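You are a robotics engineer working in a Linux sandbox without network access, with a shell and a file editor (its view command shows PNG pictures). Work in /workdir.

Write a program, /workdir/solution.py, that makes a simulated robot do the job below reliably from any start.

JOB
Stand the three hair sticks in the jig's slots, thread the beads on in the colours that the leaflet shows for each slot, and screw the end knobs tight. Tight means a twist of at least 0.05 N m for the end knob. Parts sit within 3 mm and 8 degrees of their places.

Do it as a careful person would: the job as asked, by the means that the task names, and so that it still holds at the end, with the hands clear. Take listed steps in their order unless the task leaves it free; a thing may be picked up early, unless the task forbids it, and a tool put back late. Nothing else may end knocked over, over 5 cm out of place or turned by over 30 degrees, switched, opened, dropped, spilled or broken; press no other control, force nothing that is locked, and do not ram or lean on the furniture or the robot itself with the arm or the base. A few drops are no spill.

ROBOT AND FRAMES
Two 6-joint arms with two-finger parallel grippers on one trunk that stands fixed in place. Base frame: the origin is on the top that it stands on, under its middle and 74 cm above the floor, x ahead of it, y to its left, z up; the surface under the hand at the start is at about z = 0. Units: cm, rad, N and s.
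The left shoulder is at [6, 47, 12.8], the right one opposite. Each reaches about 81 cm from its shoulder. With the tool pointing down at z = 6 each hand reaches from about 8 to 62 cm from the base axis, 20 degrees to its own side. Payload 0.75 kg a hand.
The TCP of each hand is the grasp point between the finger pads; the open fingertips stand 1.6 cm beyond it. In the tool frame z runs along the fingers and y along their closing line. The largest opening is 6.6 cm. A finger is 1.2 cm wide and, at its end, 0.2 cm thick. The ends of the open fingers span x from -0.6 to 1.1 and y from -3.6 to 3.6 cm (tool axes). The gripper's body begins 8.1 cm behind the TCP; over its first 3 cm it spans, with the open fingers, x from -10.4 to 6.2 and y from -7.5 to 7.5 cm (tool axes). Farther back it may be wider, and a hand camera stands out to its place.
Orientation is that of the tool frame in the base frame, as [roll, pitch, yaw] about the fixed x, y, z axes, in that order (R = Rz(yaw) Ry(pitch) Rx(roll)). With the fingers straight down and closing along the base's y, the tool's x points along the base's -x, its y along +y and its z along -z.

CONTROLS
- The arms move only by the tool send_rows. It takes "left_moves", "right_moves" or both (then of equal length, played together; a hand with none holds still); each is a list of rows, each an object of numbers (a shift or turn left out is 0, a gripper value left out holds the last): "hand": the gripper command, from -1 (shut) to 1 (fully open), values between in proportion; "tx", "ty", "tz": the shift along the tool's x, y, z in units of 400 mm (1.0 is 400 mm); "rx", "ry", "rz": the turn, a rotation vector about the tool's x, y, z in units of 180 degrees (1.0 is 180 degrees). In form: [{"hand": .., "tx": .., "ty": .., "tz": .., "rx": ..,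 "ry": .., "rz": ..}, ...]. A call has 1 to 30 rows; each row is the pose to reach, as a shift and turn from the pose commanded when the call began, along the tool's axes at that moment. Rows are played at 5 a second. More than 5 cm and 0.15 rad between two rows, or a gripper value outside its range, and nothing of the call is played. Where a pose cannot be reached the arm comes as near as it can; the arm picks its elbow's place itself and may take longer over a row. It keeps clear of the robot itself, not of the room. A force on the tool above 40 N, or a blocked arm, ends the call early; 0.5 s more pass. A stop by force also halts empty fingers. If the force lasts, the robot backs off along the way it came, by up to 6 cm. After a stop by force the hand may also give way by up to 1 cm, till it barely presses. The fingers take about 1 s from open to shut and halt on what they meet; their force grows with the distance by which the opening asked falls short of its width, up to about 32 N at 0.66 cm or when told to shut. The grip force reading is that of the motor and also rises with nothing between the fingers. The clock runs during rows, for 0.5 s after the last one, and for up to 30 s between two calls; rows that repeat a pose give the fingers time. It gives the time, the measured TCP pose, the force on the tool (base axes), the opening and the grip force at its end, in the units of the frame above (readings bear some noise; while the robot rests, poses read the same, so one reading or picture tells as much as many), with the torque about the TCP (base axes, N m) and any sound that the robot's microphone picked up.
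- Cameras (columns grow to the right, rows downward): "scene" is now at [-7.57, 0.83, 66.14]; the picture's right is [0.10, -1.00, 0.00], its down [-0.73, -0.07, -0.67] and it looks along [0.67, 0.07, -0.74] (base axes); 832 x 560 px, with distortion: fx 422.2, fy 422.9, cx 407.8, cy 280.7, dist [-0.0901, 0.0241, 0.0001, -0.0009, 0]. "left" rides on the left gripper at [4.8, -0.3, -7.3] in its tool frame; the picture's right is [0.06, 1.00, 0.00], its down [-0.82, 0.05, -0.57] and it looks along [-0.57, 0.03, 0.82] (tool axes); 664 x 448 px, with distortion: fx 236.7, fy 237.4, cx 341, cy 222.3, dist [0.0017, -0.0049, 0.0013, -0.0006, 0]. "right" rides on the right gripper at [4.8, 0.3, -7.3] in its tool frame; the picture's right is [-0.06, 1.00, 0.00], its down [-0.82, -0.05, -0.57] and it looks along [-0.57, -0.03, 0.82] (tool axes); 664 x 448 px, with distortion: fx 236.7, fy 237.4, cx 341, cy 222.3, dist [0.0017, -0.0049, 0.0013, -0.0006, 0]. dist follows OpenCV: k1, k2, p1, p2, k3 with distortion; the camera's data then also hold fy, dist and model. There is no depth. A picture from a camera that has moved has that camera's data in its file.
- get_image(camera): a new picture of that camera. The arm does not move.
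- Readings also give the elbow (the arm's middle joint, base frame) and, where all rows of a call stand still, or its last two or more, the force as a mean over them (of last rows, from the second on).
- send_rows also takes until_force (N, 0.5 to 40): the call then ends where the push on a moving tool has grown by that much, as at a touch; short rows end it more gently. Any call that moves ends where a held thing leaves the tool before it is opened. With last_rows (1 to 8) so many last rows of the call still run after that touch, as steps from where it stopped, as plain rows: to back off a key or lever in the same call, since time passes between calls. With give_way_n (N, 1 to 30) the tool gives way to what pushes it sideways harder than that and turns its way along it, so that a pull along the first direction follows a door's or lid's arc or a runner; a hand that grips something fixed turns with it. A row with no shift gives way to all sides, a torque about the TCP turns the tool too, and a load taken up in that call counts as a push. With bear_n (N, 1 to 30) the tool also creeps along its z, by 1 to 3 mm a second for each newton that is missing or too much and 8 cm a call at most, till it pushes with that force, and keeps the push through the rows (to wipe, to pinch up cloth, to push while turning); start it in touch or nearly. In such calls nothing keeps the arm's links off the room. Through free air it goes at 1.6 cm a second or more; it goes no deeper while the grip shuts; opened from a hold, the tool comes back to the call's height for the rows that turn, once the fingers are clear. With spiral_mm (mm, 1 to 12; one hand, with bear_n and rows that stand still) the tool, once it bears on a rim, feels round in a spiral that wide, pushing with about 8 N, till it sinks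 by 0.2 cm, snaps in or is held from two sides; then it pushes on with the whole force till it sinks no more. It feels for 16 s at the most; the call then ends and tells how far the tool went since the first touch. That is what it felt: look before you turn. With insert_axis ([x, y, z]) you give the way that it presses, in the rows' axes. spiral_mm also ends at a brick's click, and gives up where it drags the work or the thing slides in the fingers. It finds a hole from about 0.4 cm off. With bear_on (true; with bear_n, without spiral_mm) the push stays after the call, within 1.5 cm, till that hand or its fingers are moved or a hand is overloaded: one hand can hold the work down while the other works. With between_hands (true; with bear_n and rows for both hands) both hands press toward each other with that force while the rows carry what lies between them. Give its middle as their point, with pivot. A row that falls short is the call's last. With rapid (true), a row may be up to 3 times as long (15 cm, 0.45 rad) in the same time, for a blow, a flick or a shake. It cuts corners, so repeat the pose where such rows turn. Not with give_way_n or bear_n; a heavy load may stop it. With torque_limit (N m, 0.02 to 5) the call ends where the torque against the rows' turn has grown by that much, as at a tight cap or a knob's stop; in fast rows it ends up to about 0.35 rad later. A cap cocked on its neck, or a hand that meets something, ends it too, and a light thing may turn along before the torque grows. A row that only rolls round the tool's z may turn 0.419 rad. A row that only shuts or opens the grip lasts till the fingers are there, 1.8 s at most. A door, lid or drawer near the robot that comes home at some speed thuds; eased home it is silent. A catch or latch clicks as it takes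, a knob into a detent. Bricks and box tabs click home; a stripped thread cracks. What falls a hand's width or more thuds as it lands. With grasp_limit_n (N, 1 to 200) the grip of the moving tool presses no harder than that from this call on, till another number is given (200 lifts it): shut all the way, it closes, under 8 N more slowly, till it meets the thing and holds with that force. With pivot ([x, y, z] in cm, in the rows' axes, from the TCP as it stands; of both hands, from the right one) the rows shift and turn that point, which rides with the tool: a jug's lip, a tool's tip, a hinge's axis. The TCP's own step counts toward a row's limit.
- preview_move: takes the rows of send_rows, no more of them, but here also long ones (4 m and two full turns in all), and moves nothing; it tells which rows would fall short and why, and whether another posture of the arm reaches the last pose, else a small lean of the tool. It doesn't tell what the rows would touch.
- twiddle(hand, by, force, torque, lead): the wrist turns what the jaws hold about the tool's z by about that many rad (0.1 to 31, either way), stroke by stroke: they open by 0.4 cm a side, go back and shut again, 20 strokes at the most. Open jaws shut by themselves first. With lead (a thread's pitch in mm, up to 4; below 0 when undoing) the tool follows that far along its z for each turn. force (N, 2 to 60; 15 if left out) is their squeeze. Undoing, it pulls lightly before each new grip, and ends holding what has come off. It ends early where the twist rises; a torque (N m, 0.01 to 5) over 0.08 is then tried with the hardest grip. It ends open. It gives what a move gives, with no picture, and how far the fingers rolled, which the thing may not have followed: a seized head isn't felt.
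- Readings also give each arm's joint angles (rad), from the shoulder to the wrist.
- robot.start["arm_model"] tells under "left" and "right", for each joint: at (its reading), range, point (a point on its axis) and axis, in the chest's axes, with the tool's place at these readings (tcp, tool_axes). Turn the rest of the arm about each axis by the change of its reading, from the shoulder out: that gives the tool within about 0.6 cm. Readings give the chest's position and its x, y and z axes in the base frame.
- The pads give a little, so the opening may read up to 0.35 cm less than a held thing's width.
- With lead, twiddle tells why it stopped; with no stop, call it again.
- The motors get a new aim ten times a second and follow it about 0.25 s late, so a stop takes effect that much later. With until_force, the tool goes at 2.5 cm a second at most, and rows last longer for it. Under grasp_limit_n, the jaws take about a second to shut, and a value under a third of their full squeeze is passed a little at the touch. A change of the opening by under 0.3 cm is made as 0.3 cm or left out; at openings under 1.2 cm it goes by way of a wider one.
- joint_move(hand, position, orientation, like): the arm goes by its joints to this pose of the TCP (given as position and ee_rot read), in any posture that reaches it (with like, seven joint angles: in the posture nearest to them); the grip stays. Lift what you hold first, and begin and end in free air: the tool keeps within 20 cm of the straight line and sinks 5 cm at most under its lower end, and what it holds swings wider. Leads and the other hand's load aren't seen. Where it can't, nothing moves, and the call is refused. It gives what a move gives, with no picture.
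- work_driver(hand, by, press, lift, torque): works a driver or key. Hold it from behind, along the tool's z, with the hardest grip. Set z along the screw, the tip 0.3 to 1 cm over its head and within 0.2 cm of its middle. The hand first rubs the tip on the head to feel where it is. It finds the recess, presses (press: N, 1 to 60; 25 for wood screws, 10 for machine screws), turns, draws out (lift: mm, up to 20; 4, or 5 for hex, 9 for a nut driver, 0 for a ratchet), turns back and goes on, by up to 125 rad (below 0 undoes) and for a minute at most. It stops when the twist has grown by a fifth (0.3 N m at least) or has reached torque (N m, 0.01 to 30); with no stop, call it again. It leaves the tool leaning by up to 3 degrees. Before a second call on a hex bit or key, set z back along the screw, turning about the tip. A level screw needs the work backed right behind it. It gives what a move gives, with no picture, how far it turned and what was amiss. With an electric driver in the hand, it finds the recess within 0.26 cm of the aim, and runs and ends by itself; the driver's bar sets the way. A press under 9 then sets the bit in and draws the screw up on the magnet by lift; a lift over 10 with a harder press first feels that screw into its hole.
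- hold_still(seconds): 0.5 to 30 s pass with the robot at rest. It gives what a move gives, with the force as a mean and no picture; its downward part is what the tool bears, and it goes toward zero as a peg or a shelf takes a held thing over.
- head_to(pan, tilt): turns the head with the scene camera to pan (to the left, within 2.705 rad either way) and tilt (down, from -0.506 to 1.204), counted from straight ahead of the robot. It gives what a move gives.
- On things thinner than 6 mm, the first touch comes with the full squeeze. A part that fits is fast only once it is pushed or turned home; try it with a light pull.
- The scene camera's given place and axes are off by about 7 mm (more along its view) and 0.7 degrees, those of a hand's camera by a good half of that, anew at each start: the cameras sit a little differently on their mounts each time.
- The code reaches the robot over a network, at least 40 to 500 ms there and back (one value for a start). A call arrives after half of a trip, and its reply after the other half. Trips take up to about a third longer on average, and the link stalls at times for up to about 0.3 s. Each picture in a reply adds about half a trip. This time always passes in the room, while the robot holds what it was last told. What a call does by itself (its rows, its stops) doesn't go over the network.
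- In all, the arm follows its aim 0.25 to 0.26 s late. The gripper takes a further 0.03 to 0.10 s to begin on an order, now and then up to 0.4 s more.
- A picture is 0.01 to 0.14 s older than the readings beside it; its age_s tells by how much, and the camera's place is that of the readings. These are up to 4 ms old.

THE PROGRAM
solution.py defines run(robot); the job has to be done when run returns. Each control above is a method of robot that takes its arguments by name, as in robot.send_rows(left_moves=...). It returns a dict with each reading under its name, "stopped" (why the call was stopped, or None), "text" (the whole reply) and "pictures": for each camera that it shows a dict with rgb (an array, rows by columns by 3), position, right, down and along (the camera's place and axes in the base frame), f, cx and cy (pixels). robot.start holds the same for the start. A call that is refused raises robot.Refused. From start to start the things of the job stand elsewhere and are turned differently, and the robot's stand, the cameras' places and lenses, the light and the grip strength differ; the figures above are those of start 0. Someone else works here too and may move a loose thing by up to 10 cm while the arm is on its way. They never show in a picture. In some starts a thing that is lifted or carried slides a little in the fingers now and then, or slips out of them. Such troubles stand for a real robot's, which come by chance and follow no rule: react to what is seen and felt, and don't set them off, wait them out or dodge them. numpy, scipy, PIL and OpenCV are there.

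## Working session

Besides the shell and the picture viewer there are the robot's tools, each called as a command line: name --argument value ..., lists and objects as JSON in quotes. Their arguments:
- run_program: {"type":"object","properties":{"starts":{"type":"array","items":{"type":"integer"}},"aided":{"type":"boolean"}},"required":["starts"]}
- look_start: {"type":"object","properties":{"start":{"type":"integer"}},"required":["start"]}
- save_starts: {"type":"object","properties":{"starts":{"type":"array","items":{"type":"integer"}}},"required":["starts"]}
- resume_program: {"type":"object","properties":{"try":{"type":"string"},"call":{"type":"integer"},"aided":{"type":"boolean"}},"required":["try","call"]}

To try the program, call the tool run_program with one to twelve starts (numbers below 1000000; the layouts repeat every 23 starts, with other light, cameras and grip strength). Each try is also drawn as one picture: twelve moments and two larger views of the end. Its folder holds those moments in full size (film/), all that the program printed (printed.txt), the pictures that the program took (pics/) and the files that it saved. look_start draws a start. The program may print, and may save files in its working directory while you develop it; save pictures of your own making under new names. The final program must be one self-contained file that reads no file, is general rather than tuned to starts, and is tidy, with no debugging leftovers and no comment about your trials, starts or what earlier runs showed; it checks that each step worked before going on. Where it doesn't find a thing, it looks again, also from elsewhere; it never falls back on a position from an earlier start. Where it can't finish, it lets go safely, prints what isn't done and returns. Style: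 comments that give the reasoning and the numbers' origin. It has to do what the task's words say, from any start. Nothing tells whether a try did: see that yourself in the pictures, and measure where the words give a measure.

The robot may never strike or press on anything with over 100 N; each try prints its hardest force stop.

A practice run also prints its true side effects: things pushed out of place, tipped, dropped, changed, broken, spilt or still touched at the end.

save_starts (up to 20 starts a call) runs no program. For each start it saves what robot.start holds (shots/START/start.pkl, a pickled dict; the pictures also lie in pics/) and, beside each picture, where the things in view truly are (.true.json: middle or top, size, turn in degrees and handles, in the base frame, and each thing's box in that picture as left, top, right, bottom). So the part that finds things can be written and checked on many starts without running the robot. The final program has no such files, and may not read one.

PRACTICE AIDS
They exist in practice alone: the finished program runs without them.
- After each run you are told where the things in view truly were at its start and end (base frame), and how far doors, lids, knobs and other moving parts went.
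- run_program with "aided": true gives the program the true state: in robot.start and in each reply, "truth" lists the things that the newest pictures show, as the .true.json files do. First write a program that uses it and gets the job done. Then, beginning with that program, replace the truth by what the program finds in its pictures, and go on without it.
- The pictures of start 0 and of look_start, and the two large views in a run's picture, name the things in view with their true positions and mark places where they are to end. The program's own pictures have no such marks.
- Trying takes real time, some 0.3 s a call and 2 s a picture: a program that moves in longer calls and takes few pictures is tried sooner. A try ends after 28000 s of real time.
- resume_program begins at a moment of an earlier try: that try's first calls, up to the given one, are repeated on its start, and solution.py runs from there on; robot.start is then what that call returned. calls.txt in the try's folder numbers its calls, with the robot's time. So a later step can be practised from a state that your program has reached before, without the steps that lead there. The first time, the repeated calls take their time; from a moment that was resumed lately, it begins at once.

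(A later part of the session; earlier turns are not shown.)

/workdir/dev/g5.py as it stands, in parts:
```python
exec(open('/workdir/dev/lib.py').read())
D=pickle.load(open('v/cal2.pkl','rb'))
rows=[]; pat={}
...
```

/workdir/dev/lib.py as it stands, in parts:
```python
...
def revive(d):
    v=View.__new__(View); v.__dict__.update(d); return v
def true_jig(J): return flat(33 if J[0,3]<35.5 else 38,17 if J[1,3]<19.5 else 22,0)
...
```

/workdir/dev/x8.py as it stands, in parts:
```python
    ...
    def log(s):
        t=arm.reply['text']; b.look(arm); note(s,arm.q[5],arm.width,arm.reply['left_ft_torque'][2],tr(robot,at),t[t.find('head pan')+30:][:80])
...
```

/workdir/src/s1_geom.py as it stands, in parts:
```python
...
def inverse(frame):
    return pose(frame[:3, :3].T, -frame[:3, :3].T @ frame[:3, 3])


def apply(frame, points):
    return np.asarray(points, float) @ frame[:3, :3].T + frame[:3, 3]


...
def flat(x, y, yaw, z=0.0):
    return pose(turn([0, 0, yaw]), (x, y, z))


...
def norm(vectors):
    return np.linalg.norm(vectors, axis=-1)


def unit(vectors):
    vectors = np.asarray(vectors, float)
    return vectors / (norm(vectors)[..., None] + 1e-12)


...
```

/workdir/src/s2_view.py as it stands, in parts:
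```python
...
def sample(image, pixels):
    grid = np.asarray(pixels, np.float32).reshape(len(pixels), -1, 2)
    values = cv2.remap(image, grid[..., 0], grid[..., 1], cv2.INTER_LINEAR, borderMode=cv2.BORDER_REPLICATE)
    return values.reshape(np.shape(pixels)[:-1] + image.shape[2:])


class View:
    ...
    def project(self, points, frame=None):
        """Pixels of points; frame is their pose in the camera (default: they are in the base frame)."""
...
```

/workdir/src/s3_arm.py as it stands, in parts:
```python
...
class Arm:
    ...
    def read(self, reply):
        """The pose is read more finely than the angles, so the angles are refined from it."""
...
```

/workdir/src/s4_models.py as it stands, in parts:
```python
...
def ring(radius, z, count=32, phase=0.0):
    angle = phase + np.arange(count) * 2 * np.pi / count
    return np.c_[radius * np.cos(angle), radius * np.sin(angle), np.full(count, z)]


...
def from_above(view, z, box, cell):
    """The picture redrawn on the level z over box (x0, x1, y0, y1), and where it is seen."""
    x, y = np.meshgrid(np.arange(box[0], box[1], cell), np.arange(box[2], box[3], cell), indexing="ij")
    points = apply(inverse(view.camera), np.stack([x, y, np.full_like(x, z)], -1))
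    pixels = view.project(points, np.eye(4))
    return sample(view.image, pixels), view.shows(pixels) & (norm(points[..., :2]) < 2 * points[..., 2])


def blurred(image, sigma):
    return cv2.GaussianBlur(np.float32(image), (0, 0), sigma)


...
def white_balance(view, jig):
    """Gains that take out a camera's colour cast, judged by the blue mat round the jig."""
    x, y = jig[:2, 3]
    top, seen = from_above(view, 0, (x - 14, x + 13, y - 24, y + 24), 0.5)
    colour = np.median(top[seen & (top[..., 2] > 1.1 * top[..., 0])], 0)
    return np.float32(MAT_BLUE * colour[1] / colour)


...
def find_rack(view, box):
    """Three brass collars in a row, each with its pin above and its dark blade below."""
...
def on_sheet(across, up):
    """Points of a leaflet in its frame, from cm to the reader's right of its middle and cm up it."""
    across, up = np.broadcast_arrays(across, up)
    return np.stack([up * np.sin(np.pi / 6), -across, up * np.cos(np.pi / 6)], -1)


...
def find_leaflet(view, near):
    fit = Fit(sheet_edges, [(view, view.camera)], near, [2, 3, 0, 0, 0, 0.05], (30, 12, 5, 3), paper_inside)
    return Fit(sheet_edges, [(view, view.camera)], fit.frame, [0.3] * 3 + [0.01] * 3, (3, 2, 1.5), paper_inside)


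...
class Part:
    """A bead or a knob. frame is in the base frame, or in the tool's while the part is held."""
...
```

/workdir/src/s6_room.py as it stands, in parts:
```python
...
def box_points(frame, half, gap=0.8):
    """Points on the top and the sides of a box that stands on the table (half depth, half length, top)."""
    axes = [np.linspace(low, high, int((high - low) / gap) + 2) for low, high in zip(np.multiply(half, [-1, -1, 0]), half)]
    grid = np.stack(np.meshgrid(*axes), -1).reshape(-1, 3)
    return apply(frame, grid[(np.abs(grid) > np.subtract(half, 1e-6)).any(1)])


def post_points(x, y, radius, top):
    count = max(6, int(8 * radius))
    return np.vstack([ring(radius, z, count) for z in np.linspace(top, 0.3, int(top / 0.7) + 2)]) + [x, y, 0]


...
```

View /workdir/v/a.png

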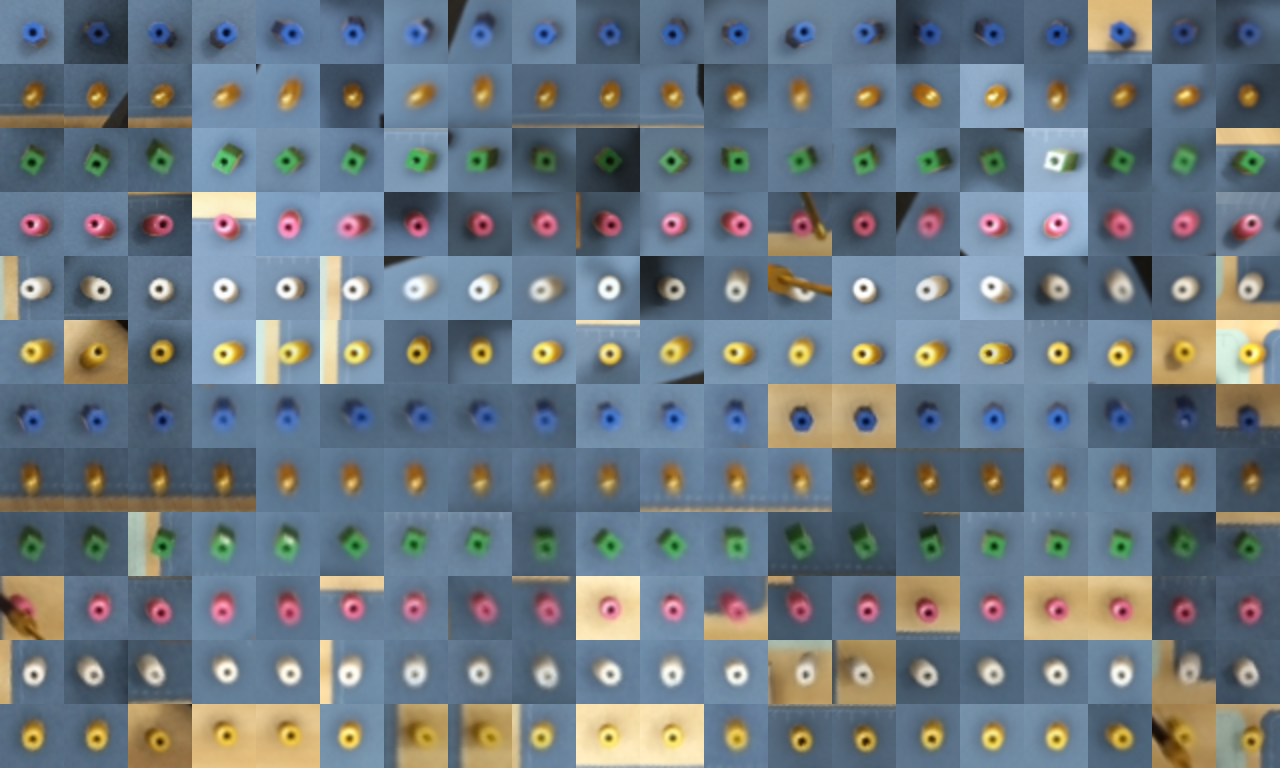

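```bash
cd /workdir; cat > src/s4b_find.py <<'EOF'


# ---------------------------------------------------------------- finding beads and knobs

WORK_AREA, CELL = (3, 63, -27, 57), 0.2
# Each kind's log(red / green) and log(blue / green) after white balance, and how much they vary.
HUES = {"white": (0.01, -0.06, 0.07, 0.10), "pink": (0.58, 0.2, 0.2, 0.13), "yellow": (0.13, -0.85, 0.08, 0.3),
        "knob": (0.27, -0.8, 0.08, 0.28), "green": (-0.6, -0.52, 0.2, 0.16), "blue": (-0.4, 0.5, 0.13, 0.09)}


def tones(colours):
    """Two measures of hue, which light and shade change little, and one of brightness."""
    red, green, blue = np.moveaxis(np.log(colours + 8), -1, 0)
    return np.stack([red - green, blue - green, 0.5 * np.log(colours.mean(-1) + 8)], -1)


def likeness(tone, kind):
    hue = HUES[kind]
    return np.exp(-0.25 * (((tone[..., :2] - hue[:2]) / hue[2:]) ** 2).sum(-1))


def part_scores(view, tall_things):
    """For each kind a map of spots of its colour and size, and a map of how well the view shows them."""
    top, seen = from_above(view, 0.8, WORK_AREA, CELL)
    eye, corner = view.camera[:3, 3], np.array(WORK_AREA[::2])
    seen = np.uint8(seen)
    for cloud in tall_things:
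        shadow = eye[:2] + (cloud[:, :2] - eye[:2]) * (eye[2] - 0.8) / np.maximum(eye[2] - cloud[:, 2:], 2)
        cv2.fillConvexPoly(seen, cv2.convexHull(np.int32((shadow - corner)[:, ::-1] / CELL)), 0)
    cells = np.stack(np.indices(seen.shape, np.float32), -1)
    slant = (cells * CELL + corner - eye[:2]) / (eye[2] - 0.8)
    tone = tones(cv2.filter2D(top, -1, cv2.getStructuringElement(cv2.MORPH_ELLIPSE, (5, 5)) / 17))
    around, gaps = tones(blurred(top, 0.7)), []
    for x, y, _ in ring(1, 0, 12):
        # Just outside a bead's outline, which a slanted view draws out by the bead's height.
        offset = 1.2 * np.array([x, y]) + 0.7 * slant * (unit(slant) @ (x, y))[..., None]
        gap = tone - sample(around, (cells + offset / CELL)[..., ::-1])
        gaps.append((norm(gap[..., :2]), gap[..., 2]))
    hue_gap, light_gap = np.swapaxes(gaps, 0, 1)
    scores = []
    for kind in HUES:
        # A white bead stands out by its brightness too; one side in twelve may match by chance.
        gap = np.hypot(hue_gap, np.maximum(light_gap, 0)) if kind == "white" else hue_gap
        scores.append(np.clip(np.partition(gap, 1, axis=0)[1] / 0.22 - 0.25, 0, 1) * likeness(tone, kind))
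    pixels_per_cm = view.focal[0] / eye[2] / (1 + norm(slant) ** 2)
    return np.float32(scores), cv2.erode(seen, np.ones((9, 9))) * np.clip(pixels_per_cm - 2.5, 0, 7)


def find_parts(views, tall_things):
    """Parts on which the views agree, the surest first."""
    total, weight = 0, 0
    for view in views:
        scores, quality = part_scores(view, tall_things)
        total = total + np.array([cv2.dilate(score, np.ones((3, 3))) for score in scores]) * quality
        weight = weight + quality
    total, parts = np.array([blurred(score / (weight + 0.5), 1.2) for score in total]), []
    while total.max() > 0.25:
        kind, i, j = np.unravel_index(total.argmax(), total.shape)
        parts.append(Part(list(HUES)[kind], flat(WORK_AREA[0] + i * CELL, WORK_AREA[2] + j * CELL, 0, BEAD / 2)))
        parts[-1].score = total.max()
        total[:, max(i - 7, 0):i + 8, max(j - 7, 0):j + 8] = 0
    return parts
EOF
cat > dev/g6.py <<'EOF'
exec(open('/workdir/dev/lib.py').read())
import time
D=pickle.load(open('v/cal2.pkl','rb')); ims=[]
for s,d in D.items():
    J=d['J']; M=J@inverse(true_jig(J)); V=[revive(v) for v in d['left']]; sc=revive(d['scene'])
    g=np.median([white_balance(v,J) for v in V[:6]],0)
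    for v in V: v.image=v.image*g
    sc.image=sc.image*white_balance(sc,J)
    card = on_sheet(*np.meshgrid(np.linspace(-0.5, 0.5, 28) * SHEET[0], np.linspace(0, 1, 20) * SHEET[1])).reshape(-1, 3)
    rack=find_rack(sc,(12,58,-5,56))[1]
    T=[box_points(J,PLATE),box_points(J,BLOCK),apply(find_leaflet(sc,J@flat(16,0,0)).frame,card),apply(find_leaflet(sc,J@flat(17,-55,0)).frame,card),box_points(rack,(8.2,3.2,1)),box_points(rack,(7.4,1.6,5.6))]+[post_points(*apply(rack,((k-1)*4.75,0,0))[:2],.5,16.4) for k in range(3)]
    tr=[(n.split()[0].replace('end','knob'),apply(M,(x,y,z))) for n,x,y,z in d['truth'] if z<1]
    for label,views in (('all',V+[sc]),('scene',[sc])):
        t=time.time(); P=find_parts(views,T); out=[]; hit=set()
        for p in P:
            k=min(range(len(tr)),key=lambda k:norm(tr[k][1]-p.frame[:3,3])); e=norm(tr[k][1]-p.frame[:3,3])
            if e<1.2: hit.add(k); out+=['%s%s%.2f/%.1f'%(p.kind[0],'' if p.kind==tr[k][0] else '!'+tr[k][0],p.score,e)]
            else: out+=['[%s %.2f %d,%d]'%(p.kind,p.score,*p.frame[:2,3])]
        print(s,label,' '.join(out),'MISSED',[(tr[k][0],tr[k][1][:2].round()) for k in range(len(tr)) if k not in hit],round(time.time()-t,1))
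EOF
python dev/g6.py
```

```text
1 all p0.96/0.0 g0.96/0.2 k0.95/0.1 p0.94/0.1 b0.94/0.1 [knob 0.94 40,4] w0.94/0.1 w0.93/0.1 y0.92/0.1 [knob 0.92 32,-2] b0.91/0.2 g0.87/0.2 p0.85/0.2 w0.84/0.2 k!yellow0.78/0.5 [knob 0.69 22,-21] [white 0.66 47,45] [yellow 0.64 23,-15] [white 0.64 49,-8] [white 0.63 17,43] [white 0.58 48,43] [yellow 0.56 23,-13] [knob 0.49 21,-13] [white 0.49 18,-8] [white 0.49 18,44] [yellow 0.47 23,-22] [white 0.47 36,45] [white 0.46 46,45] [yellow 0.45 21,-15] [white 0.43 48,35] [white 0.42 17,31] [white 0.42 17,32] [white 0.42 33,45] [white 0.41 30,45] [white 0.40 48,42] [yellow 0.40 22,-19] [white 0.38 17,29] [white 0.38 40,45] [white 0.37 5,-4] [white 0.37 17,34] [white 0.37 48,39] [white 0.36 48,40] [yellow 0.36 24,-21] [white 0.35 48,36] [white 0.34 47,-8] [white 0.34 17,36] [white 0.33 42,45] [white 0.33 17,24] [white 0.33 32,45] [white 0.32 39,45] [white 0.32 39,0] [white 0.32 29,45] [white 0.31 17,27] [white 0.31 17,23] [white 0.31 17,37] [white 0.31 44,45] [white 0.31 6,0] [white 0.31 17,41] [yellow 0.30 32,-9] [white 0.30 5,2] [yellow 0.29 29,-9] [white 0.28 17,15] [white 0.28 49,-6] [white 0.27 18,-6] [white 0.27 48,33] [white 0.27 17,16] [white 0.26 6,-1] [white 0.26 17,21] k!yellow0.26/1.2 [white 0.25 46,-8] [white 0.25 17,12] MISSED [] 2.0
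1 scene p0.83/0.3 p0.81/0.4 b0.81/0.4 g0.80/0.4 b0.80/0.5 w0.78/0.2 [knob 0.78 32,-2] k!yellow0.75/0.7 g0.74/0.3 [knob 0.73 40,4] w0.73/0.2 y0.73/0.3 [knob 0.72 22,-14] k0.71/0.2 [white 0.70 17,43] [knob 0.69 22,-21] [white 0.66 17,41] [white 0.64 17,30] [white 0.61 17,28] [white 0.61 26,44] [white 0.60 23,44] [white 0.60 17,34] [white 0.60 17,32] w0.59/0.6 [white 0.56 21,44] [white 0.56 17,36] [white 0.54 17,26] [white 0.54 17,25] [white 0.54 19,44] [white 0.52 49,-8] [white 0.52 18,-8] [white 0.51 17,38] [white 0.49 48,34] [white 0.49 38,-2] [white 0.46 48,38] [white 0.46 48,43] [white 0.44 17,23] [white 0.43 48,36] [yellow 0.42 24,-21] [white 0.39 17,14] [white 0.39 17,18] [white 0.38 5,-4] [white 0.38 47,-9] [white 0.38 17,16] [white 0.37 17,20] [white 0.36 48,42] [white 0.35 28,-9] [yellow 0.35 24,-14] [white 0.35 6,0] [yellow 0.34 22,-12] [white 0.34 5,2] [yellow 0.33 21,-14] [yellow 0.32 22,-19] [yellow 0.32 23,-22] [white 0.29 6,-1] [white 0.28 21,-9] [white 0.27 27,44] [white 0.27 17,12] [white 0.27 48,33] [white 0.26 26,-9] [white 0.26 32,-9] [white 0.26 42,4] k!yellow0.26/1.0 [white 0.25 25,-9] [white 0.25 3,3] [white 0.25 23,-9] [white 0.25 17,10] [white 0.25 19,-9] [white 0.25 41,-9] MISSED [('pink', array([35., 47.]))] 0.2
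2 all p0.95/0.1 b0.93/0.1 k0.93/0.3 w0.92/0.0 g0.92/0.2 [knob 0.92 44,2] p0.91/0.2 b0.89/0.3 [knob 0.88 44,-6] y0.88/0.1 p0.87/0.1 w0.87/0.1 g0.87/0.1 y0.83/0.1 [knob 0.73 25,-20] [white 0.70 52,45] [yellow 0.61 25,-13] [white 0.56 52,-7] [white 0.56 52,44] [white 0.54 50,45] [white 0.54 21,44] [white 0.53 48,45] w0.50/0.2 [white 0.47 22,46] [white 0.46 31,46] [white 0.46 44,45] [white 0.45 46,45] [white 0.44 30,46] [white 0.43 52,-6] [white 0.42 43,45] [white 0.40 28,46] [white 0.38 21,15] [white 0.37 26,46] [yellow 0.37 25,-15] [white 0.37 25,46] [white 0.36 41,45] [white 0.35 52,32] [yellow 0.35 24,-12] [knob 0.34 24,-19] [white 0.34 52,38] [white 0.34 21,12] [white 0.33 33,46] [yellow 0.32 26,-13] [white 0.31 39,46] [yellow 0.31 25,-22] [white 0.30 48,8] [yellow 0.30 26,-20] [white 0.30 52,34] [white 0.29 52,-4] [white 0.29 34,46] [white 0.28 38,46] [yellow 0.28 23,-20] [white 0.28 52,31] [white 0.27 52,27] [white 0.26 36,46] [white 0.26 37,53] [white 0.26 24,54] [white 0.26 52,26] [white 0.26 27,-5] [white 0.25 21,28] [white 0.25 50,-8] MISSED [] 2.0
2 scene p0.85/0.1 y0.83/0.3 w0.83/0.2 w0.82/0.2 g0.80/0.2 p0.80/0.1 b0.76/0.7 p0.75/0.1 w0.75/0.3 y0.75/0.2 [knob 0.74 44,2] b0.74/0.3 g0.72/0.5 [knob 0.72 25,-21] [knob 0.70 25,-13] k0.69/0.1 [knob 0.69 44,-6] [white 0.64 29,46] [white 0.63 32,46] [white 0.61 28,46] [white 0.58 26,46] [white 0.57 41,46] [white 0.57 23,46] [white 0.57 34,46] [white 0.57 39,46] [white 0.56 43,46] [white 0.56 21,45] [white 0.52 20,12] [white 0.51 37,46] [white 0.51 45,46] [white 0.51 20,43] [white 0.51 20,27] [white 0.50 20,42] [white 0.50 20,29] [white 0.50 20,34] [white 0.47 20,40] [white 0.47 51,-8] [white 0.47 20,32] [white 0.45 20,-8] [white 0.44 20,35] [white 0.44 20,38] [white 0.43 52,44] [white 0.41 52,38] [white 0.41 20,15] [yellow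 0.41 23,-13] [white 0.39 46,-6] [white 0.38 20,25] [yellow 0.37 26,-21] [white 0.37 46,2] [white 0.35 20,23] [yellow 0.35 25,-19] [white 0.31 20,21] [white 0.29 25,-3] [yellow 0.28 23,-21] [pink 0.27 47,14] [yellow 0.27 25,-15] [white 0.26 52,25] [white 0.26 52,29] [white 0.26 52,27] MISSED [] 0.2
4 all p0.97/0.1 g0.95/0.2 w0.95/0.1 p0.94/0.2 b0.94/0.1 b0.92/0.1 k0.91/0.4 [knob 0.89 42,-2] p0.88/0.1 w0.82/0.1 y0.80/0.3 w0.80/0.1 [knob 0.80 28,2] g0.76/0.1 y0.75/0.2 [yellow 0.74 20,-20] [yellow 0.71 21,-13] [white 0.63 47,45] [white 0.62 28,46] [white 0.62 17,46] [white 0.60 47,-7] [white 0.55 16,44] [white 0.53 46,46] [white 0.48 48,38] [white 0.48 24,-5] [yellow 0.43 22,-20] [white 0.42 40,46] [white 0.42 48,44] [white 0.40 24,46] [yellow 0.40 21,-11] [white 0.40 25,46] [yellow 0.39 20,-18] [white 0.38 41,46] [white 0.37 43,46] [white 0.37 38,46] [white 0.34 21,46] [yellow 0.32 21,-18] [yellow 0.32 19,-12] [white 0.32 36,46] [white 0.31 44,3] [white 0.31 35,46] [white 0.30 48,40] [white 0.28 17,32] [white 0.27 31,46] [white 0.27 19,46] [white 0.26 44,-3] [white 0.26 48,42] [white 0.26 29,46] [yellow 0.25 21,-21] [white 0.25 19,54] [white 0.25 33,46] MISSED [] 2.0
4 scene g0.79/0.5 w0.76/0.1 p0.75/0.3 y0.72/0.4 [knob 0.72 27,2] [yellow 0.72 20,-13] b0.68/0.5 w0.66/0.2 [yellow 0.66 20,-20] b0.64/0.3 p0.63/0.3 g0.62/0.1 [white 0.59 16,43] p0.59/0.1 k0.59/0.3 w0.59/0.1 [white 0.58 17,46] [knob 0.57 42,-3] k!yellow0.46/0.2 [white 0.45 16,41] [white 0.42 28,46] [white 0.42 20,46] [white 0.41 22,46] [white 0.40 16,38] [white 0.39 24,46] [white 0.39 16,36] [yellow 0.34 20,-18] [white 0.33 16,34] [white 0.33 16,31] [white 0.33 47,-7] [white 0.32 16,24] [white 0.32 16,30] [yellow 0.32 26,49] [white 0.31 16,-8] [white 0.31 16,28] [white 0.30 16,26] [white 0.29 16,23] [white 0.28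 29,2] [yellow 0.28 22,-20] [yellow 0.28 19,-20] [yellow 0.27 22,-13] [white 0.27 30,46] [white 0.27 44,-3] [white 0.26 22,-6] MISSED [] 0.2
7 all g0.96/0.2 y0.94/0.2 w0.94/0.2 k0.94/0.2 w0.93/0.1 b0.93/0.2 g0.92/0.2 b0.92/0.0 p0.92/0.2 [knob 0.92 27,0] [knob 0.91 40,0] w0.91/0.1 p0.87/0.3 p0.84/0.3 y0.79/0.1 [yellow 0.74 20,-16] [white 0.74 46,50] [white 0.72 16,50] [yellow 0.68 20,-9] [white 0.66 47,46] [white 0.64 47,-3] [white 0.59 45,50] [white 0.57 42,10] [white 0.51 47,-1] [yellow 0.49 20,-14] [white 0.46 40,50] [white 0.44 24,50] [white 0.43 47,0] [white 0.43 43,50] [white 0.42 39,50] [white 0.42 21,50] [yellow 0.40 20,-7] [white 0.39 47,43] [white 0.39 19,50] [white 0.37 37,50] [pink 0.37 18,-25] [white 0.36 42,-1] [pink 0.36 20,-24] [white 0.36 15,48] [pink 0.35 19,-26] [yellow 0.34 22,-16] [white 0.34 45,-3] [yellow 0.33 20,-10] [white 0.33 15,-2] [yellow 0.33 19,-9] [white 0.33 18,50] [white 0.31 16,32] [white 0.29 15,41] [white 0.28 16,31] [white 0.28 16,39] [white 0.27 16,34] [yellow 0.27 20,-17] [white 0.26 3,-4] [white 0.25 16,35] [white 0.25 35,50] MISSED [] 2.0
7 scene w0.80/0.1 p0.80/0.1 g0.78/0.2 p0.77/0.3 b0.77/0.0 [yellow 0.77 20,-9] [knob 0.74 26,0] w0.74/0.1 [yellow 0.74 20,-16] y0.73/0.1 b0.71/0.2 w0.70/0.2 g0.69/0.1 [knob 0.69 40,-1] y0.68/0.2 [white 0.65 15,42] k0.64/0.2 [white 0.62 16,49] [white 0.52 15,33] [white 0.51 15,40] [white 0.47 15,38] [white 0.47 42,10] [white 0.45 15,36] [white 0.44 21,50] [white 0.44 18,50] [white 0.44 15,30] [white 0.43 23,50] [white 0.43 15,32] [white 0.38 46,-3] [pink 0.37 18,-25] [pink 0.36 20,-24] [white 0.36 15,27] [white 0.35 42,-1] [yellow 0.35 19,-16] [pink 0.35 19,-26] p0.34/0.5 [white 0.32 15,25] [white 0.31 15,23] [white 0.31 16,-3] [yellow 0.31 19,-8] [white 0.30 28,0] [white 0.27 47,45] [white 0.26 3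,-4] [white 0.26 15,21] [white 0.26 47,43] [white 0.25 15,20] MISSED [] 0.2
9 all g0.96/0.1 g0.96/0.1 b0.93/0.1 [knob 0.92 51,-2] p0.92/0.1 k0.91/0.2 w0.91/0.1 y0.89/0.3 w0.88/0.1 [knob 0.88 44,-2] y0.87/0.3 p0.86/0.2 p0.83/0.3 b0.83/0.3 [yellow 0.71 28,-21] w0.66/0.5 [knob 0.65 26,-20] [white 0.64 53,44] [white 0.61 53,-8] [white 0.61 23,44] [yellow 0.56 27,-14] [white 0.56 52,45] [white 0.54 22,42] [knob 0.53 26,-21] [yellow 0.52 27,-13] [white 0.46 54,-6] [yellow 0.44 28,-20] [white 0.44 22,-8] [white 0.43 47,45] [white 0.43 54,-5] [yellow 0.43 26,-13] [white 0.42 50,45] [white 0.42 36,45] [white 0.42 33,45] [white 0.41 44,45] [white 0.41 54,43] [white 0.40 32,45] [white 0.40 54,-3] [white 0.38 48,45] [white 0.38 35,45] [white 0.35 24,45] [white 0.35 22,41] [white 0.34 38,-4] [white 0.34 6,-3] [white 0.33 30,45] [white 0.33 54,40] [white 0.33 22,39] [white 0.32 22,36] [white 0.31 6,2] [white 0.31 52,-9] [white 0.30 22,35] [yellow 0.30 28,-14] [white 0.30 28,45] [white 0.29 23,27] [white 0.28 39,-6] [white 0.28 22,21] [white 0.28 24,13] [white 0.27 38,45] [white 0.27 22,26] [white 0.27 22,19] [white 0.27 22,16] [white 0.26 44,-3] [white 0.26 40,45] [white 0.26 27,44] [white 0.26 6,-2] [white 0.26 22,23] [white 0.25 6,1] MISSED [] 2.0
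9 scene b0.83/0.3 p0.82/0.3 b0.81/0.3 p0.80/0.2 y0.75/0.4 y0.74/0.4 g0.72/0.2 w0.72/0.4 [knob 0.72 44,-2] [knob 0.71 27,-20] [knob 0.69 27,-13] p0.67/0.1 [knob 0.66 51,-2] k0.65/0.2 g0.62/0.1 [white 0.61 29,44] [white 0.60 27,44] [white 0.58 33,44] [white 0.56 31,44] [white 0.56 25,44] [white 0.55 37,44] [white 0.53 35,44] [white 0.53 22,41] w0.52/0.2 [white 0.51 22,39] [white 0.50 23,44] [white 0.49 22,27] [white 0.49 39,44] [white 0.49 43,44] [white 0.49 22,-8] [white 0.48 22,24] [white 0.48 22,38] [white 0.47 41,44] [white 0.47 53,-8] [white 0.45 38,-4] [white 0.45 22,36] [white 0.44 22,21] [white 0.44 46,44] [white 0.42 48,44] [yellow 0.41 26,-13] w0.39/0.7 [yellow 0.38 29,-21] [white 0.38 22,19] [white 0.38 22,28] [white 0.37 50,44] [white 0.36 22,23] [white 0.35 22,16] [white 0.35 22,34] [white 0.34 6,-3] [white 0.33 54,40] [white 0.32 54,42] [white 0.31 51,-9] [white 0.31 6,2] [yellow 0.31 27,-19] [white 0.29 51,44] [white 0.29 48,21] [white 0.27 42,-9] [yellow 0.27 25,-20] [white 0.26 53,44] [white 0.26 6,-2] [white 0.25 24,13] [white 0.25 6,1] MISSED [] 0.2
10 all w0.93/0.0 [knob 0.92 31,-7] w0.92/0.0 g0.92/0.1 y0.91/0.2 [knob 0.90 38,-1] b0.90/0.1 k0.89/0.4 y0.89/0.4 p0.89/0.1 p0.89/0.0 w0.88/0.1 p0.88/0.2 g0.84/0.3 b0.84/0.5 [yellow 0.78 21,-21] [white 0.69 16,45] [white 0.67 47,44] [white 0.62 45,45] w!yellow0.61/1.2 [yellow 0.53 20,-12] [white 0.49 47,-7] [yellow 0.47 21,-13] [white 0.46 24,45] [white 0.45 27,45] [white 0.44 27,-5] [white 0.44 44,45] [yellow 0.43 19,-20] [white 0.42 18,45] [white 0.41 23,45] [white 0.40 40,45] [white 0.40 42,45] [white 0.40 28,45] [white 0.39 21,45] [white 0.39 39,45] [white 0.36 16,43] [yellow 0.35 21,-19] [white 0.35 47,-6] [white 0.34 20,45] [white 0.33 18,53] [white 0.33 47,-4] [yellow 0.33 21,-22] [white 0.33 47,41] [white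 0.33 37,45] [white 0.32 16,-8] [white 0.31 3,-4] [white 0.30 16,33] [white 0.30 16,32] [white 0.30 35,45] [white 0.29 4,3] [white 0.27 30,45] [white 0.27 38,3] [white 0.27 47,43] [white 0.27 33,45] [white 0.26 45,-9] [white 0.26 16,41] [white 0.26 16,30] [white 0.26 16,35] [white 0.26 4,1] [white 0.25 31,45] MISSED [] 1.9
10 scene p0.86/0.1 p0.85/0.2 p0.85/0.0 w0.85/0.0 g0.85/0.2 g0.84/0.1 y0.84/0.3 w0.82/0.0 w0.81/0.1 [knob 0.81 31,-7] y0.80/0.5 b0.79/0.1 k0.79/0.3 [knob 0.77 38,-1] b0.77/0.1 [yellow 0.74 20,-20] [yellow 0.74 20,-13] [white 0.73 16,45] w!yellow0.68/1.2 [white 0.67 16,42] [white 0.66 24,45] [white 0.65 27,45] [white 0.64 21,45] [white 0.64 19,45] [white 0.60 30,45] [white 0.56 16,40] [white 0.56 34,45] [white 0.55 28,45] [white 0.54 26,-3] [white 0.54 33,45] [white 0.52 18,45] [white 0.52 47,-8] [white 0.51 16,39] [white 0.50 16,31] [white 0.50 16,29] [white 0.47 16,27] [white 0.46 16,26] [white 0.45 16,36] [white 0.42 16,32] [white 0.41 16,35] [white 0.41 16,24] [white 0.38 16,22] [yellow 0.38 19,-20] [white 0.36 16,-8] [white 0.35 16,21] [white 0.34 41,45] [yellow 0.33 19,-13] [white 0.31 3,-4] [white 0.29 4,3] [white 0.29 16,19] [white 0.28 45,-9] [white 0.27 38,3] [white 0.26 16,17] [white 0.26 33,-7] [white 0.26 4,1] MISSED [] 0.2
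11 all p0.96/0.1 p0.95/0.0 k0.95/0.2 g0.95/0.1 w0.94/0.2 p0.94/0.3 [knob 0.93 47,0] y0.90/0.2 g0.89/0.1 [knob 0.89 34,0] w0.88/0.1 b0.87/0.1 w0.85/0.1 b0.81/0.1 y0.81/0.3 [knob 0.72 27,-20] [knob 0.71 26,-12] [yellow 0.68 27,-14] [white 0.64 22,45] [white 0.64 53,44] [yellow 0.59 26,-14] [white 0.55 22,-7] [white 0.54 22,14] [white 0.53 53,-4] [white 0.51 22,11] [white 0.48 51,46] [yellow 0.43 27,-21] [white 0.41 53,39] [white 0.40 53,-3] [white 0.35 22,26] [white 0.35 22,43] [white 0.35 22,28] [white 0.34 49,45] [white 0.34 4,4] [white 0.33 46,46] [white 0.32 48,45] [white 0.32 5,-2] [white 0.32 22,30] [white 0.32 6,2] [white 0.31 25,53] [white 0.31 43,46] [white 0.31 22,16] [yellow 0.31 28,-20] [white 0.31 24,-7] [white 0.31 22,18] [white 0.30 22,10] [yellow 0.30 25,-8] [yellow 0.29 27,-18] [white 0.29 22,19] [white 0.29 22,22] [white 0.28 22,33] [yellow 0.28 28,-12] [white 0.28 53,-1] [white 0.28 6,0] [white 0.27 53,43] [pink 0.27 51,26] [white 0.26 53,40] [white 0.26 22,34] [white 0.26 22,40] [white 0.26 22,36] [white 0.26 22,25] [white 0.26 44,2] [white 0.25 31,-8] [white 0.25 22,8] MISSED [] 2.0
11 scene p0.78/0.2 g0.77/0.3 p0.77/0.1 k!yellow0.72/0.4 [knob 0.72 34,0] w0.71/0.3 b0.69/0.5 [knob 0.69 27,-13] [knob 0.67 27,-20] [white 0.65 22,14] [white 0.61 22,11] k0.58/0.4 [knob 0.57 47,0] g0.55/0.2 w0.52/0.2 [white 0.48 22,24] p0.47/0.3 w0.46/0.3 b0.46/0.2 [white 0.45 22,38] [white 0.45 22,-7] [yellow 0.43 25,-9] [white 0.42 22,37] [white 0.42 22,30] [white 0.42 22,33] [white 0.41 22,35] [white 0.41 22,43] [white 0.41 22,31] [white 0.40 22,22] [white 0.40 22,27] [white 0.39 22,40] [white 0.38 22,20] [white 0.38 22,45] [white 0.37 35,0] [yellow 0.36 28,-20] [yellow 0.35 28,-13] [white 0.34 4,4] [white 0.33 22,18] [white 0.32 5,-2] [white 0.32 6,2] [white 0.29 49,0] [white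 0.29 46,4] [white 0.28 6,0] [white 0.27 22,16] [yellow 0.27 27,-14] [white 0.26 44,-8] [white 0.26 41,-8] [yellow 0.26 25,-12] MISSED [('yellow', array([44., 49.]))] 0.2
```

```bash
cd /workdir; python - <<'EOF'
p='src/s4b_find.py'; s=open(p).read()
a=s.index("    tone = tones(cv2.filter2D"); b=s.index("    pixels_per_cm")
s=s[:a]+'''    tone, inner, outer = tones(blurred(top, 0.6)), [], []
    for x, y, _ in ring(1, 0, 12):
        # Just inside and just outside a bead's outline, which a slanted view draws out by its height.
        stretch = slant * (unit(slant) @ (x, y))[..., None]
        for samples, radius, share in ((inner, 0.5, 0.2), (outer, 1.12, 0.65)):
            samples.append(sample(tone, (cells + (radius * np.array([x, y]) + share * stretch) / CELL)[..., ::-1]))
    gaps, tone = np.subtract(inner, outer), np.median(inner, 0)
    hue_gap = norm(gaps[..., :2])
    # One side in twelve may match its background by chance. White stands out by its brightness too.
    coloured, white = (np.clip(np.partition(gap, 1, axis=0)[1] / 0.2 - 0.25, 0, 1)
                       for gap in (hue_gap, np.hypot(hue_gap, np.maximum(gaps[..., 2], 0))))
    scores = [(white if kind == "white" else coloured) * likeness(tone, kind) for kind in HUES]
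'''+s[b:]
open(p,'w').write(s)
p='dev/g6.py'; s=open(p).read()
s=s.replace("hit.add(k); out+=['%s%s%.2f/%.1f'%(p.kind[0],'' if p.kind==tr[k][0] else '!'+tr[k][0],p.score,e)]","hit.add(k); out+=['%s%s%.2f/%.1f'%(p.kind[0],'' if p.kind==tr[k][0] else '!'+tr[k][0],p.score,e)]*(int(p.kind!=tr[k][0] or p.score<.6))")
s=s.replace("else: out+=['[%s %.2f %d,%d]'%(p.kind,p.score,*p.frame[:2,3])]","elif p.kind=='knob' and p.frame[1,3]>-9 and p.score>.6: out+=['K']\n            elif len(out)<9: out+=['[%s %.2f %d,%d]'%(p.kind[0],p.score,*p.frame[:2,3])]")
open(p,'w').write(s)
EOF
python dev/g6.py
```

```text
1 all K K k!yellow0.80/0.3 [k 0.59 23,-21] [y 0.55 23,-14] MISSED [] 2.8
1 scene k!yellow0.76/0.3 K [k 0.58 40,4] [k 0.58 23,-21] w0.58/0.7 b0.54/0.4 [k 0.52 22,-14] b0.47/0.4 MISSED [('pink', array([35., 47.]))] 0.2
2 all K K [k 0.71 25,-20] [y 0.63 25,-13] MISSED [] 2.7
2 scene k!yellow0.74/0.2 [k 0.69 25,-20] [k 0.66 25,-13] [k 0.55 44,2] b0.55/0.3 k0.53/0.1 [k 0.49 44,-6] g0.48/0.3 MISSED [] 0.2
4 all [y 0.74 20,-20] K [y 0.70 21,-13] [y 0.69 27,2] MISSED [] 2.7
4 scene [y 0.73 21,-13] [y 0.67 20,-20] y0.60/0.4 p0.59/0.3 g0.58/0.1 w0.58/0.1 b0.50/0.5 k!yellow0.50/0.4 b0.45/0.3 y!knob0.37/0.1 MISSED [] 0.2
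7 all K K [p 0.67 19,-25] [y 0.67 21,-9] [y 0.65 20,-16] MISSED [] 2.6
7 scene [y 0.72 20,-8] [y 0.70 20,-16] [p 0.67 19,-25] p0.54/0.1 b0.49/0.2 [y 0.47 27,0] [y 0.44 41,-1] w!knob0.40/0.8 p0.34/0.5 MISSED [] 0.2
9 all K K [k 0.58 27,-21] b0.57/0.3 [y 0.55 27,-14] [w 0.27 5,2] MISSED [] 2.7
9 scene [k 0.67 27,-20] [k 0.63 27,-13] b0.60/0.3 [k 0.56 44,-2] k0.56/0.1 [k 0.50 51,-2] w0.39/0.5 w0.38/0.2 [w 0.27 5,2] MISSED [] 0.2
10 all K K [y 0.79 21,-21] [y 0.49 21,-13] MISSED [] 2.8
10 scene [y 0.75 21,-21] [y 0.65 21,-13] k0.57/0.1 [k 0.56 38,-1] [k 0.55 31,-7] MISSED [] 0.2
11 all K K k!yellow0.80/0.2 b0.59/0.2 [k 0.57 27,-13] [k 0.54 27,-20] b0.52/0.1 MISSED [] 2.9
11 scene [k 0.67 27,-13] [k 0.61 27,-20] [k 0.56 34,0] g0.53/0.2 w0.53/0.1 p0.47/0.5 [k 0.46 47,0] w0.43/0.3 k0.42/0.4 b0.34/0.3 MISSED [('yellow', array([44., 49.])), ('blue', array([47., 14.]))] 0.3
```

```bash
cd /workdir; cat > dev/g7.py <<'EOF'
exec(open('/workdir/dev/lib.py').read())
D=pickle.load(open('v/cal2.pkl','rb')); d=D[1]; sc=revive(d['scene']); J=d['J']
L=find_leaflet(sc,J@flat(16,0,0)).frame
a,u=np.meshgrid(np.arange(-21.2,21.2,.04),np.arange(30.2,0,-.04))
im=sample(sc.image,sc.project(apply(L,on_sheet(a,u))))
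cv2.imwrite('v/a.png',im[...,::-1])
EOF
python dev/g7.py; ls runs/002_start2/pics/*.png runs/003_start0/pics/*.png runs/004_start0/pics/*.png | wc -l; grep -l -i leaflet dev/e*.py
```

```text
60[ WARN:0@0.655] global loadsave.cpp:1063 imwrite_ Unsupported depth image for selected encoder is fallbacked to CV_8U.
```

View /workdir/v/a.png

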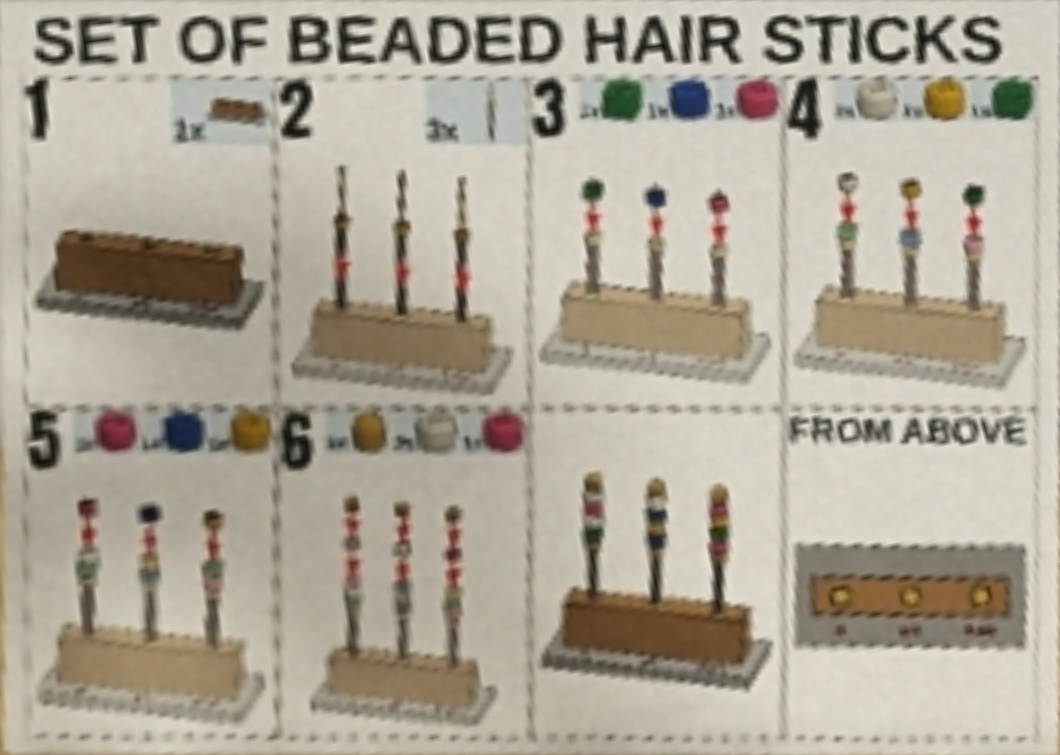

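```bash
cd /workdir; python - <<'EOF'
p='src/s4b_find.py'; s=open(p).read()
a=s.index("    tone, inner, outer"); b=s.index("    pixels_per_cm")
s=s[:a]+'''    tone = tones(blurred(top, 0.6))

    def at(offset):
        return sample(tone, (cells + offset / CELL)[..., ::-1])

    # Rings inside, just outside and well outside a bead's outline, which a slanted view draws out.
    inner, outer, far = (np.array([at(radius * way + share * slant * (unit(slant) @ way)[..., None])
                                   for way in ring(1, 0, 12)[:, :2]])
                         for radius, share in ((0.5, 0.2), (1.08, 0.65), (1.7, 0.65)))
    hue_gap, light_gap = norm((inner - outer)[..., :2]), np.maximum(inner - outer, 0)[..., 2]
    # One side in twelve may match its background by chance. White stands out by its brightness too.
    coloured, white = (np.clip(np.partition(gap, 1, axis=0)[1] / 0.2 - 0.25, 0, 1)
                       for gap in (hue_gap, np.hypot(hue_gap, light_gap)))
    overflow = np.median(norm((outer - far)[..., :2]), 0) / (np.median(norm((inner - far)[..., :2]), 0) + 0.05)
    own = np.median(inner, 0)
    hole = np.clip((own - at(0.3 * slant))[..., 2] / 0.08, 0, 1)
    cues = {"white": white, "yellow": coloured * (0.7 + 0.3 * hole), "knob": coloured * (1 - 0.4 * hole)}
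    scores = [cues.get(kind, coloured) * likeness(own, kind) * np.clip(2 - 4 * overflow, 0, 1) for kind in HUES]
'''+s[b:]
open(p,'w').write(s)
EOF
python dev/g6.py
```

```text
1 all K K k!yellow0.75/0.3 [k 0.29 23,-22] [y 0.28 23,-14] MISSED [] 5.7
1 scene k!yellow0.72/0.3 K k0.60/0.3 [k 0.58 40,4] w0.54/0.8 b0.54/0.4 b0.46/0.4 [k 0.27 23,-20] MISSED [('pink', array([35., 47.]))] 0.4
2 all K K w0.59/0.2 [k 0.38 25,-20] [y 0.33 25,-13] MISSED [] 5.6
2 scene [k 0.55 44,2] b0.53/0.3 k0.53/0.1 [k 0.48 44,-6] g0.47/0.3 [k 0.37 25,-20] [k 0.33 25,-13] MISSED [] 0.4
4 all K K [y 0.48 21,-20] [y 0.46 21,-13] MISSED [] 5.5
4 scene g0.58/0.1 p0.57/0.3 y0.57/0.3 w0.56/0.2 w0.54/0.1 b0.49/0.5 [y 0.47 21,-13] k!yellow0.44/0.3 [k 0.43 27,2] b0.42/0.3 k0.29/0.2 MISSED [] 0.4
7 all K K [p 0.43 19,-25] [y 0.34 21,-16] [y 0.33 21,-9] MISSED [] 5.5
7 scene p0.54/0.1 b0.49/0.2 [p 0.43 19,-25] [k 0.40 40,-1] [k 0.39 27,0] k0.38/0.2 [y 0.38 21,-8] p0.34/0.5 MISSED [] 0.4
9 all K K b0.57/0.3 [k 0.31 26,-21] [y 0.29 27,-14] [k 0.26 27,-20] MISSED [] 5.2
9 scene b0.60/0.3 [k 0.56 44,-2] k0.56/0.1 [k 0.50 51,-2] [k 0.40 27,-13] w0.40/0.5 [k 0.39 28,-20] w0.38/0.2 MISSED [] 0.4
10 all K K [y 0.47 21,-21] [y 0.30 21,-13] MISSED [] 5.5
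10 scene k0.57/0.1 [k 0.55 38,-1] [k 0.55 31,-7] [y 0.41 21,-20] [y 0.38 21,-13] MISSED [] 0.4
11 all K K k!yellow0.78/0.2 b0.58/0.2 b0.52/0.1 [k 0.45 27,-13] [k 0.34 27,-20] MISSED [] 5.5
11 scene [k 0.56 34,0] g0.53/0.2 w0.52/0.1 p0.47/0.5 [k 0.46 47,0] w0.42/0.3 [k 0.42 27,-12] k0.42/0.4 [k 0.39 27,-19] b0.34/0.3 MISSED [('blue', array([47., 14.])), ('yellow', array([44., 49.]))] 0.5
```

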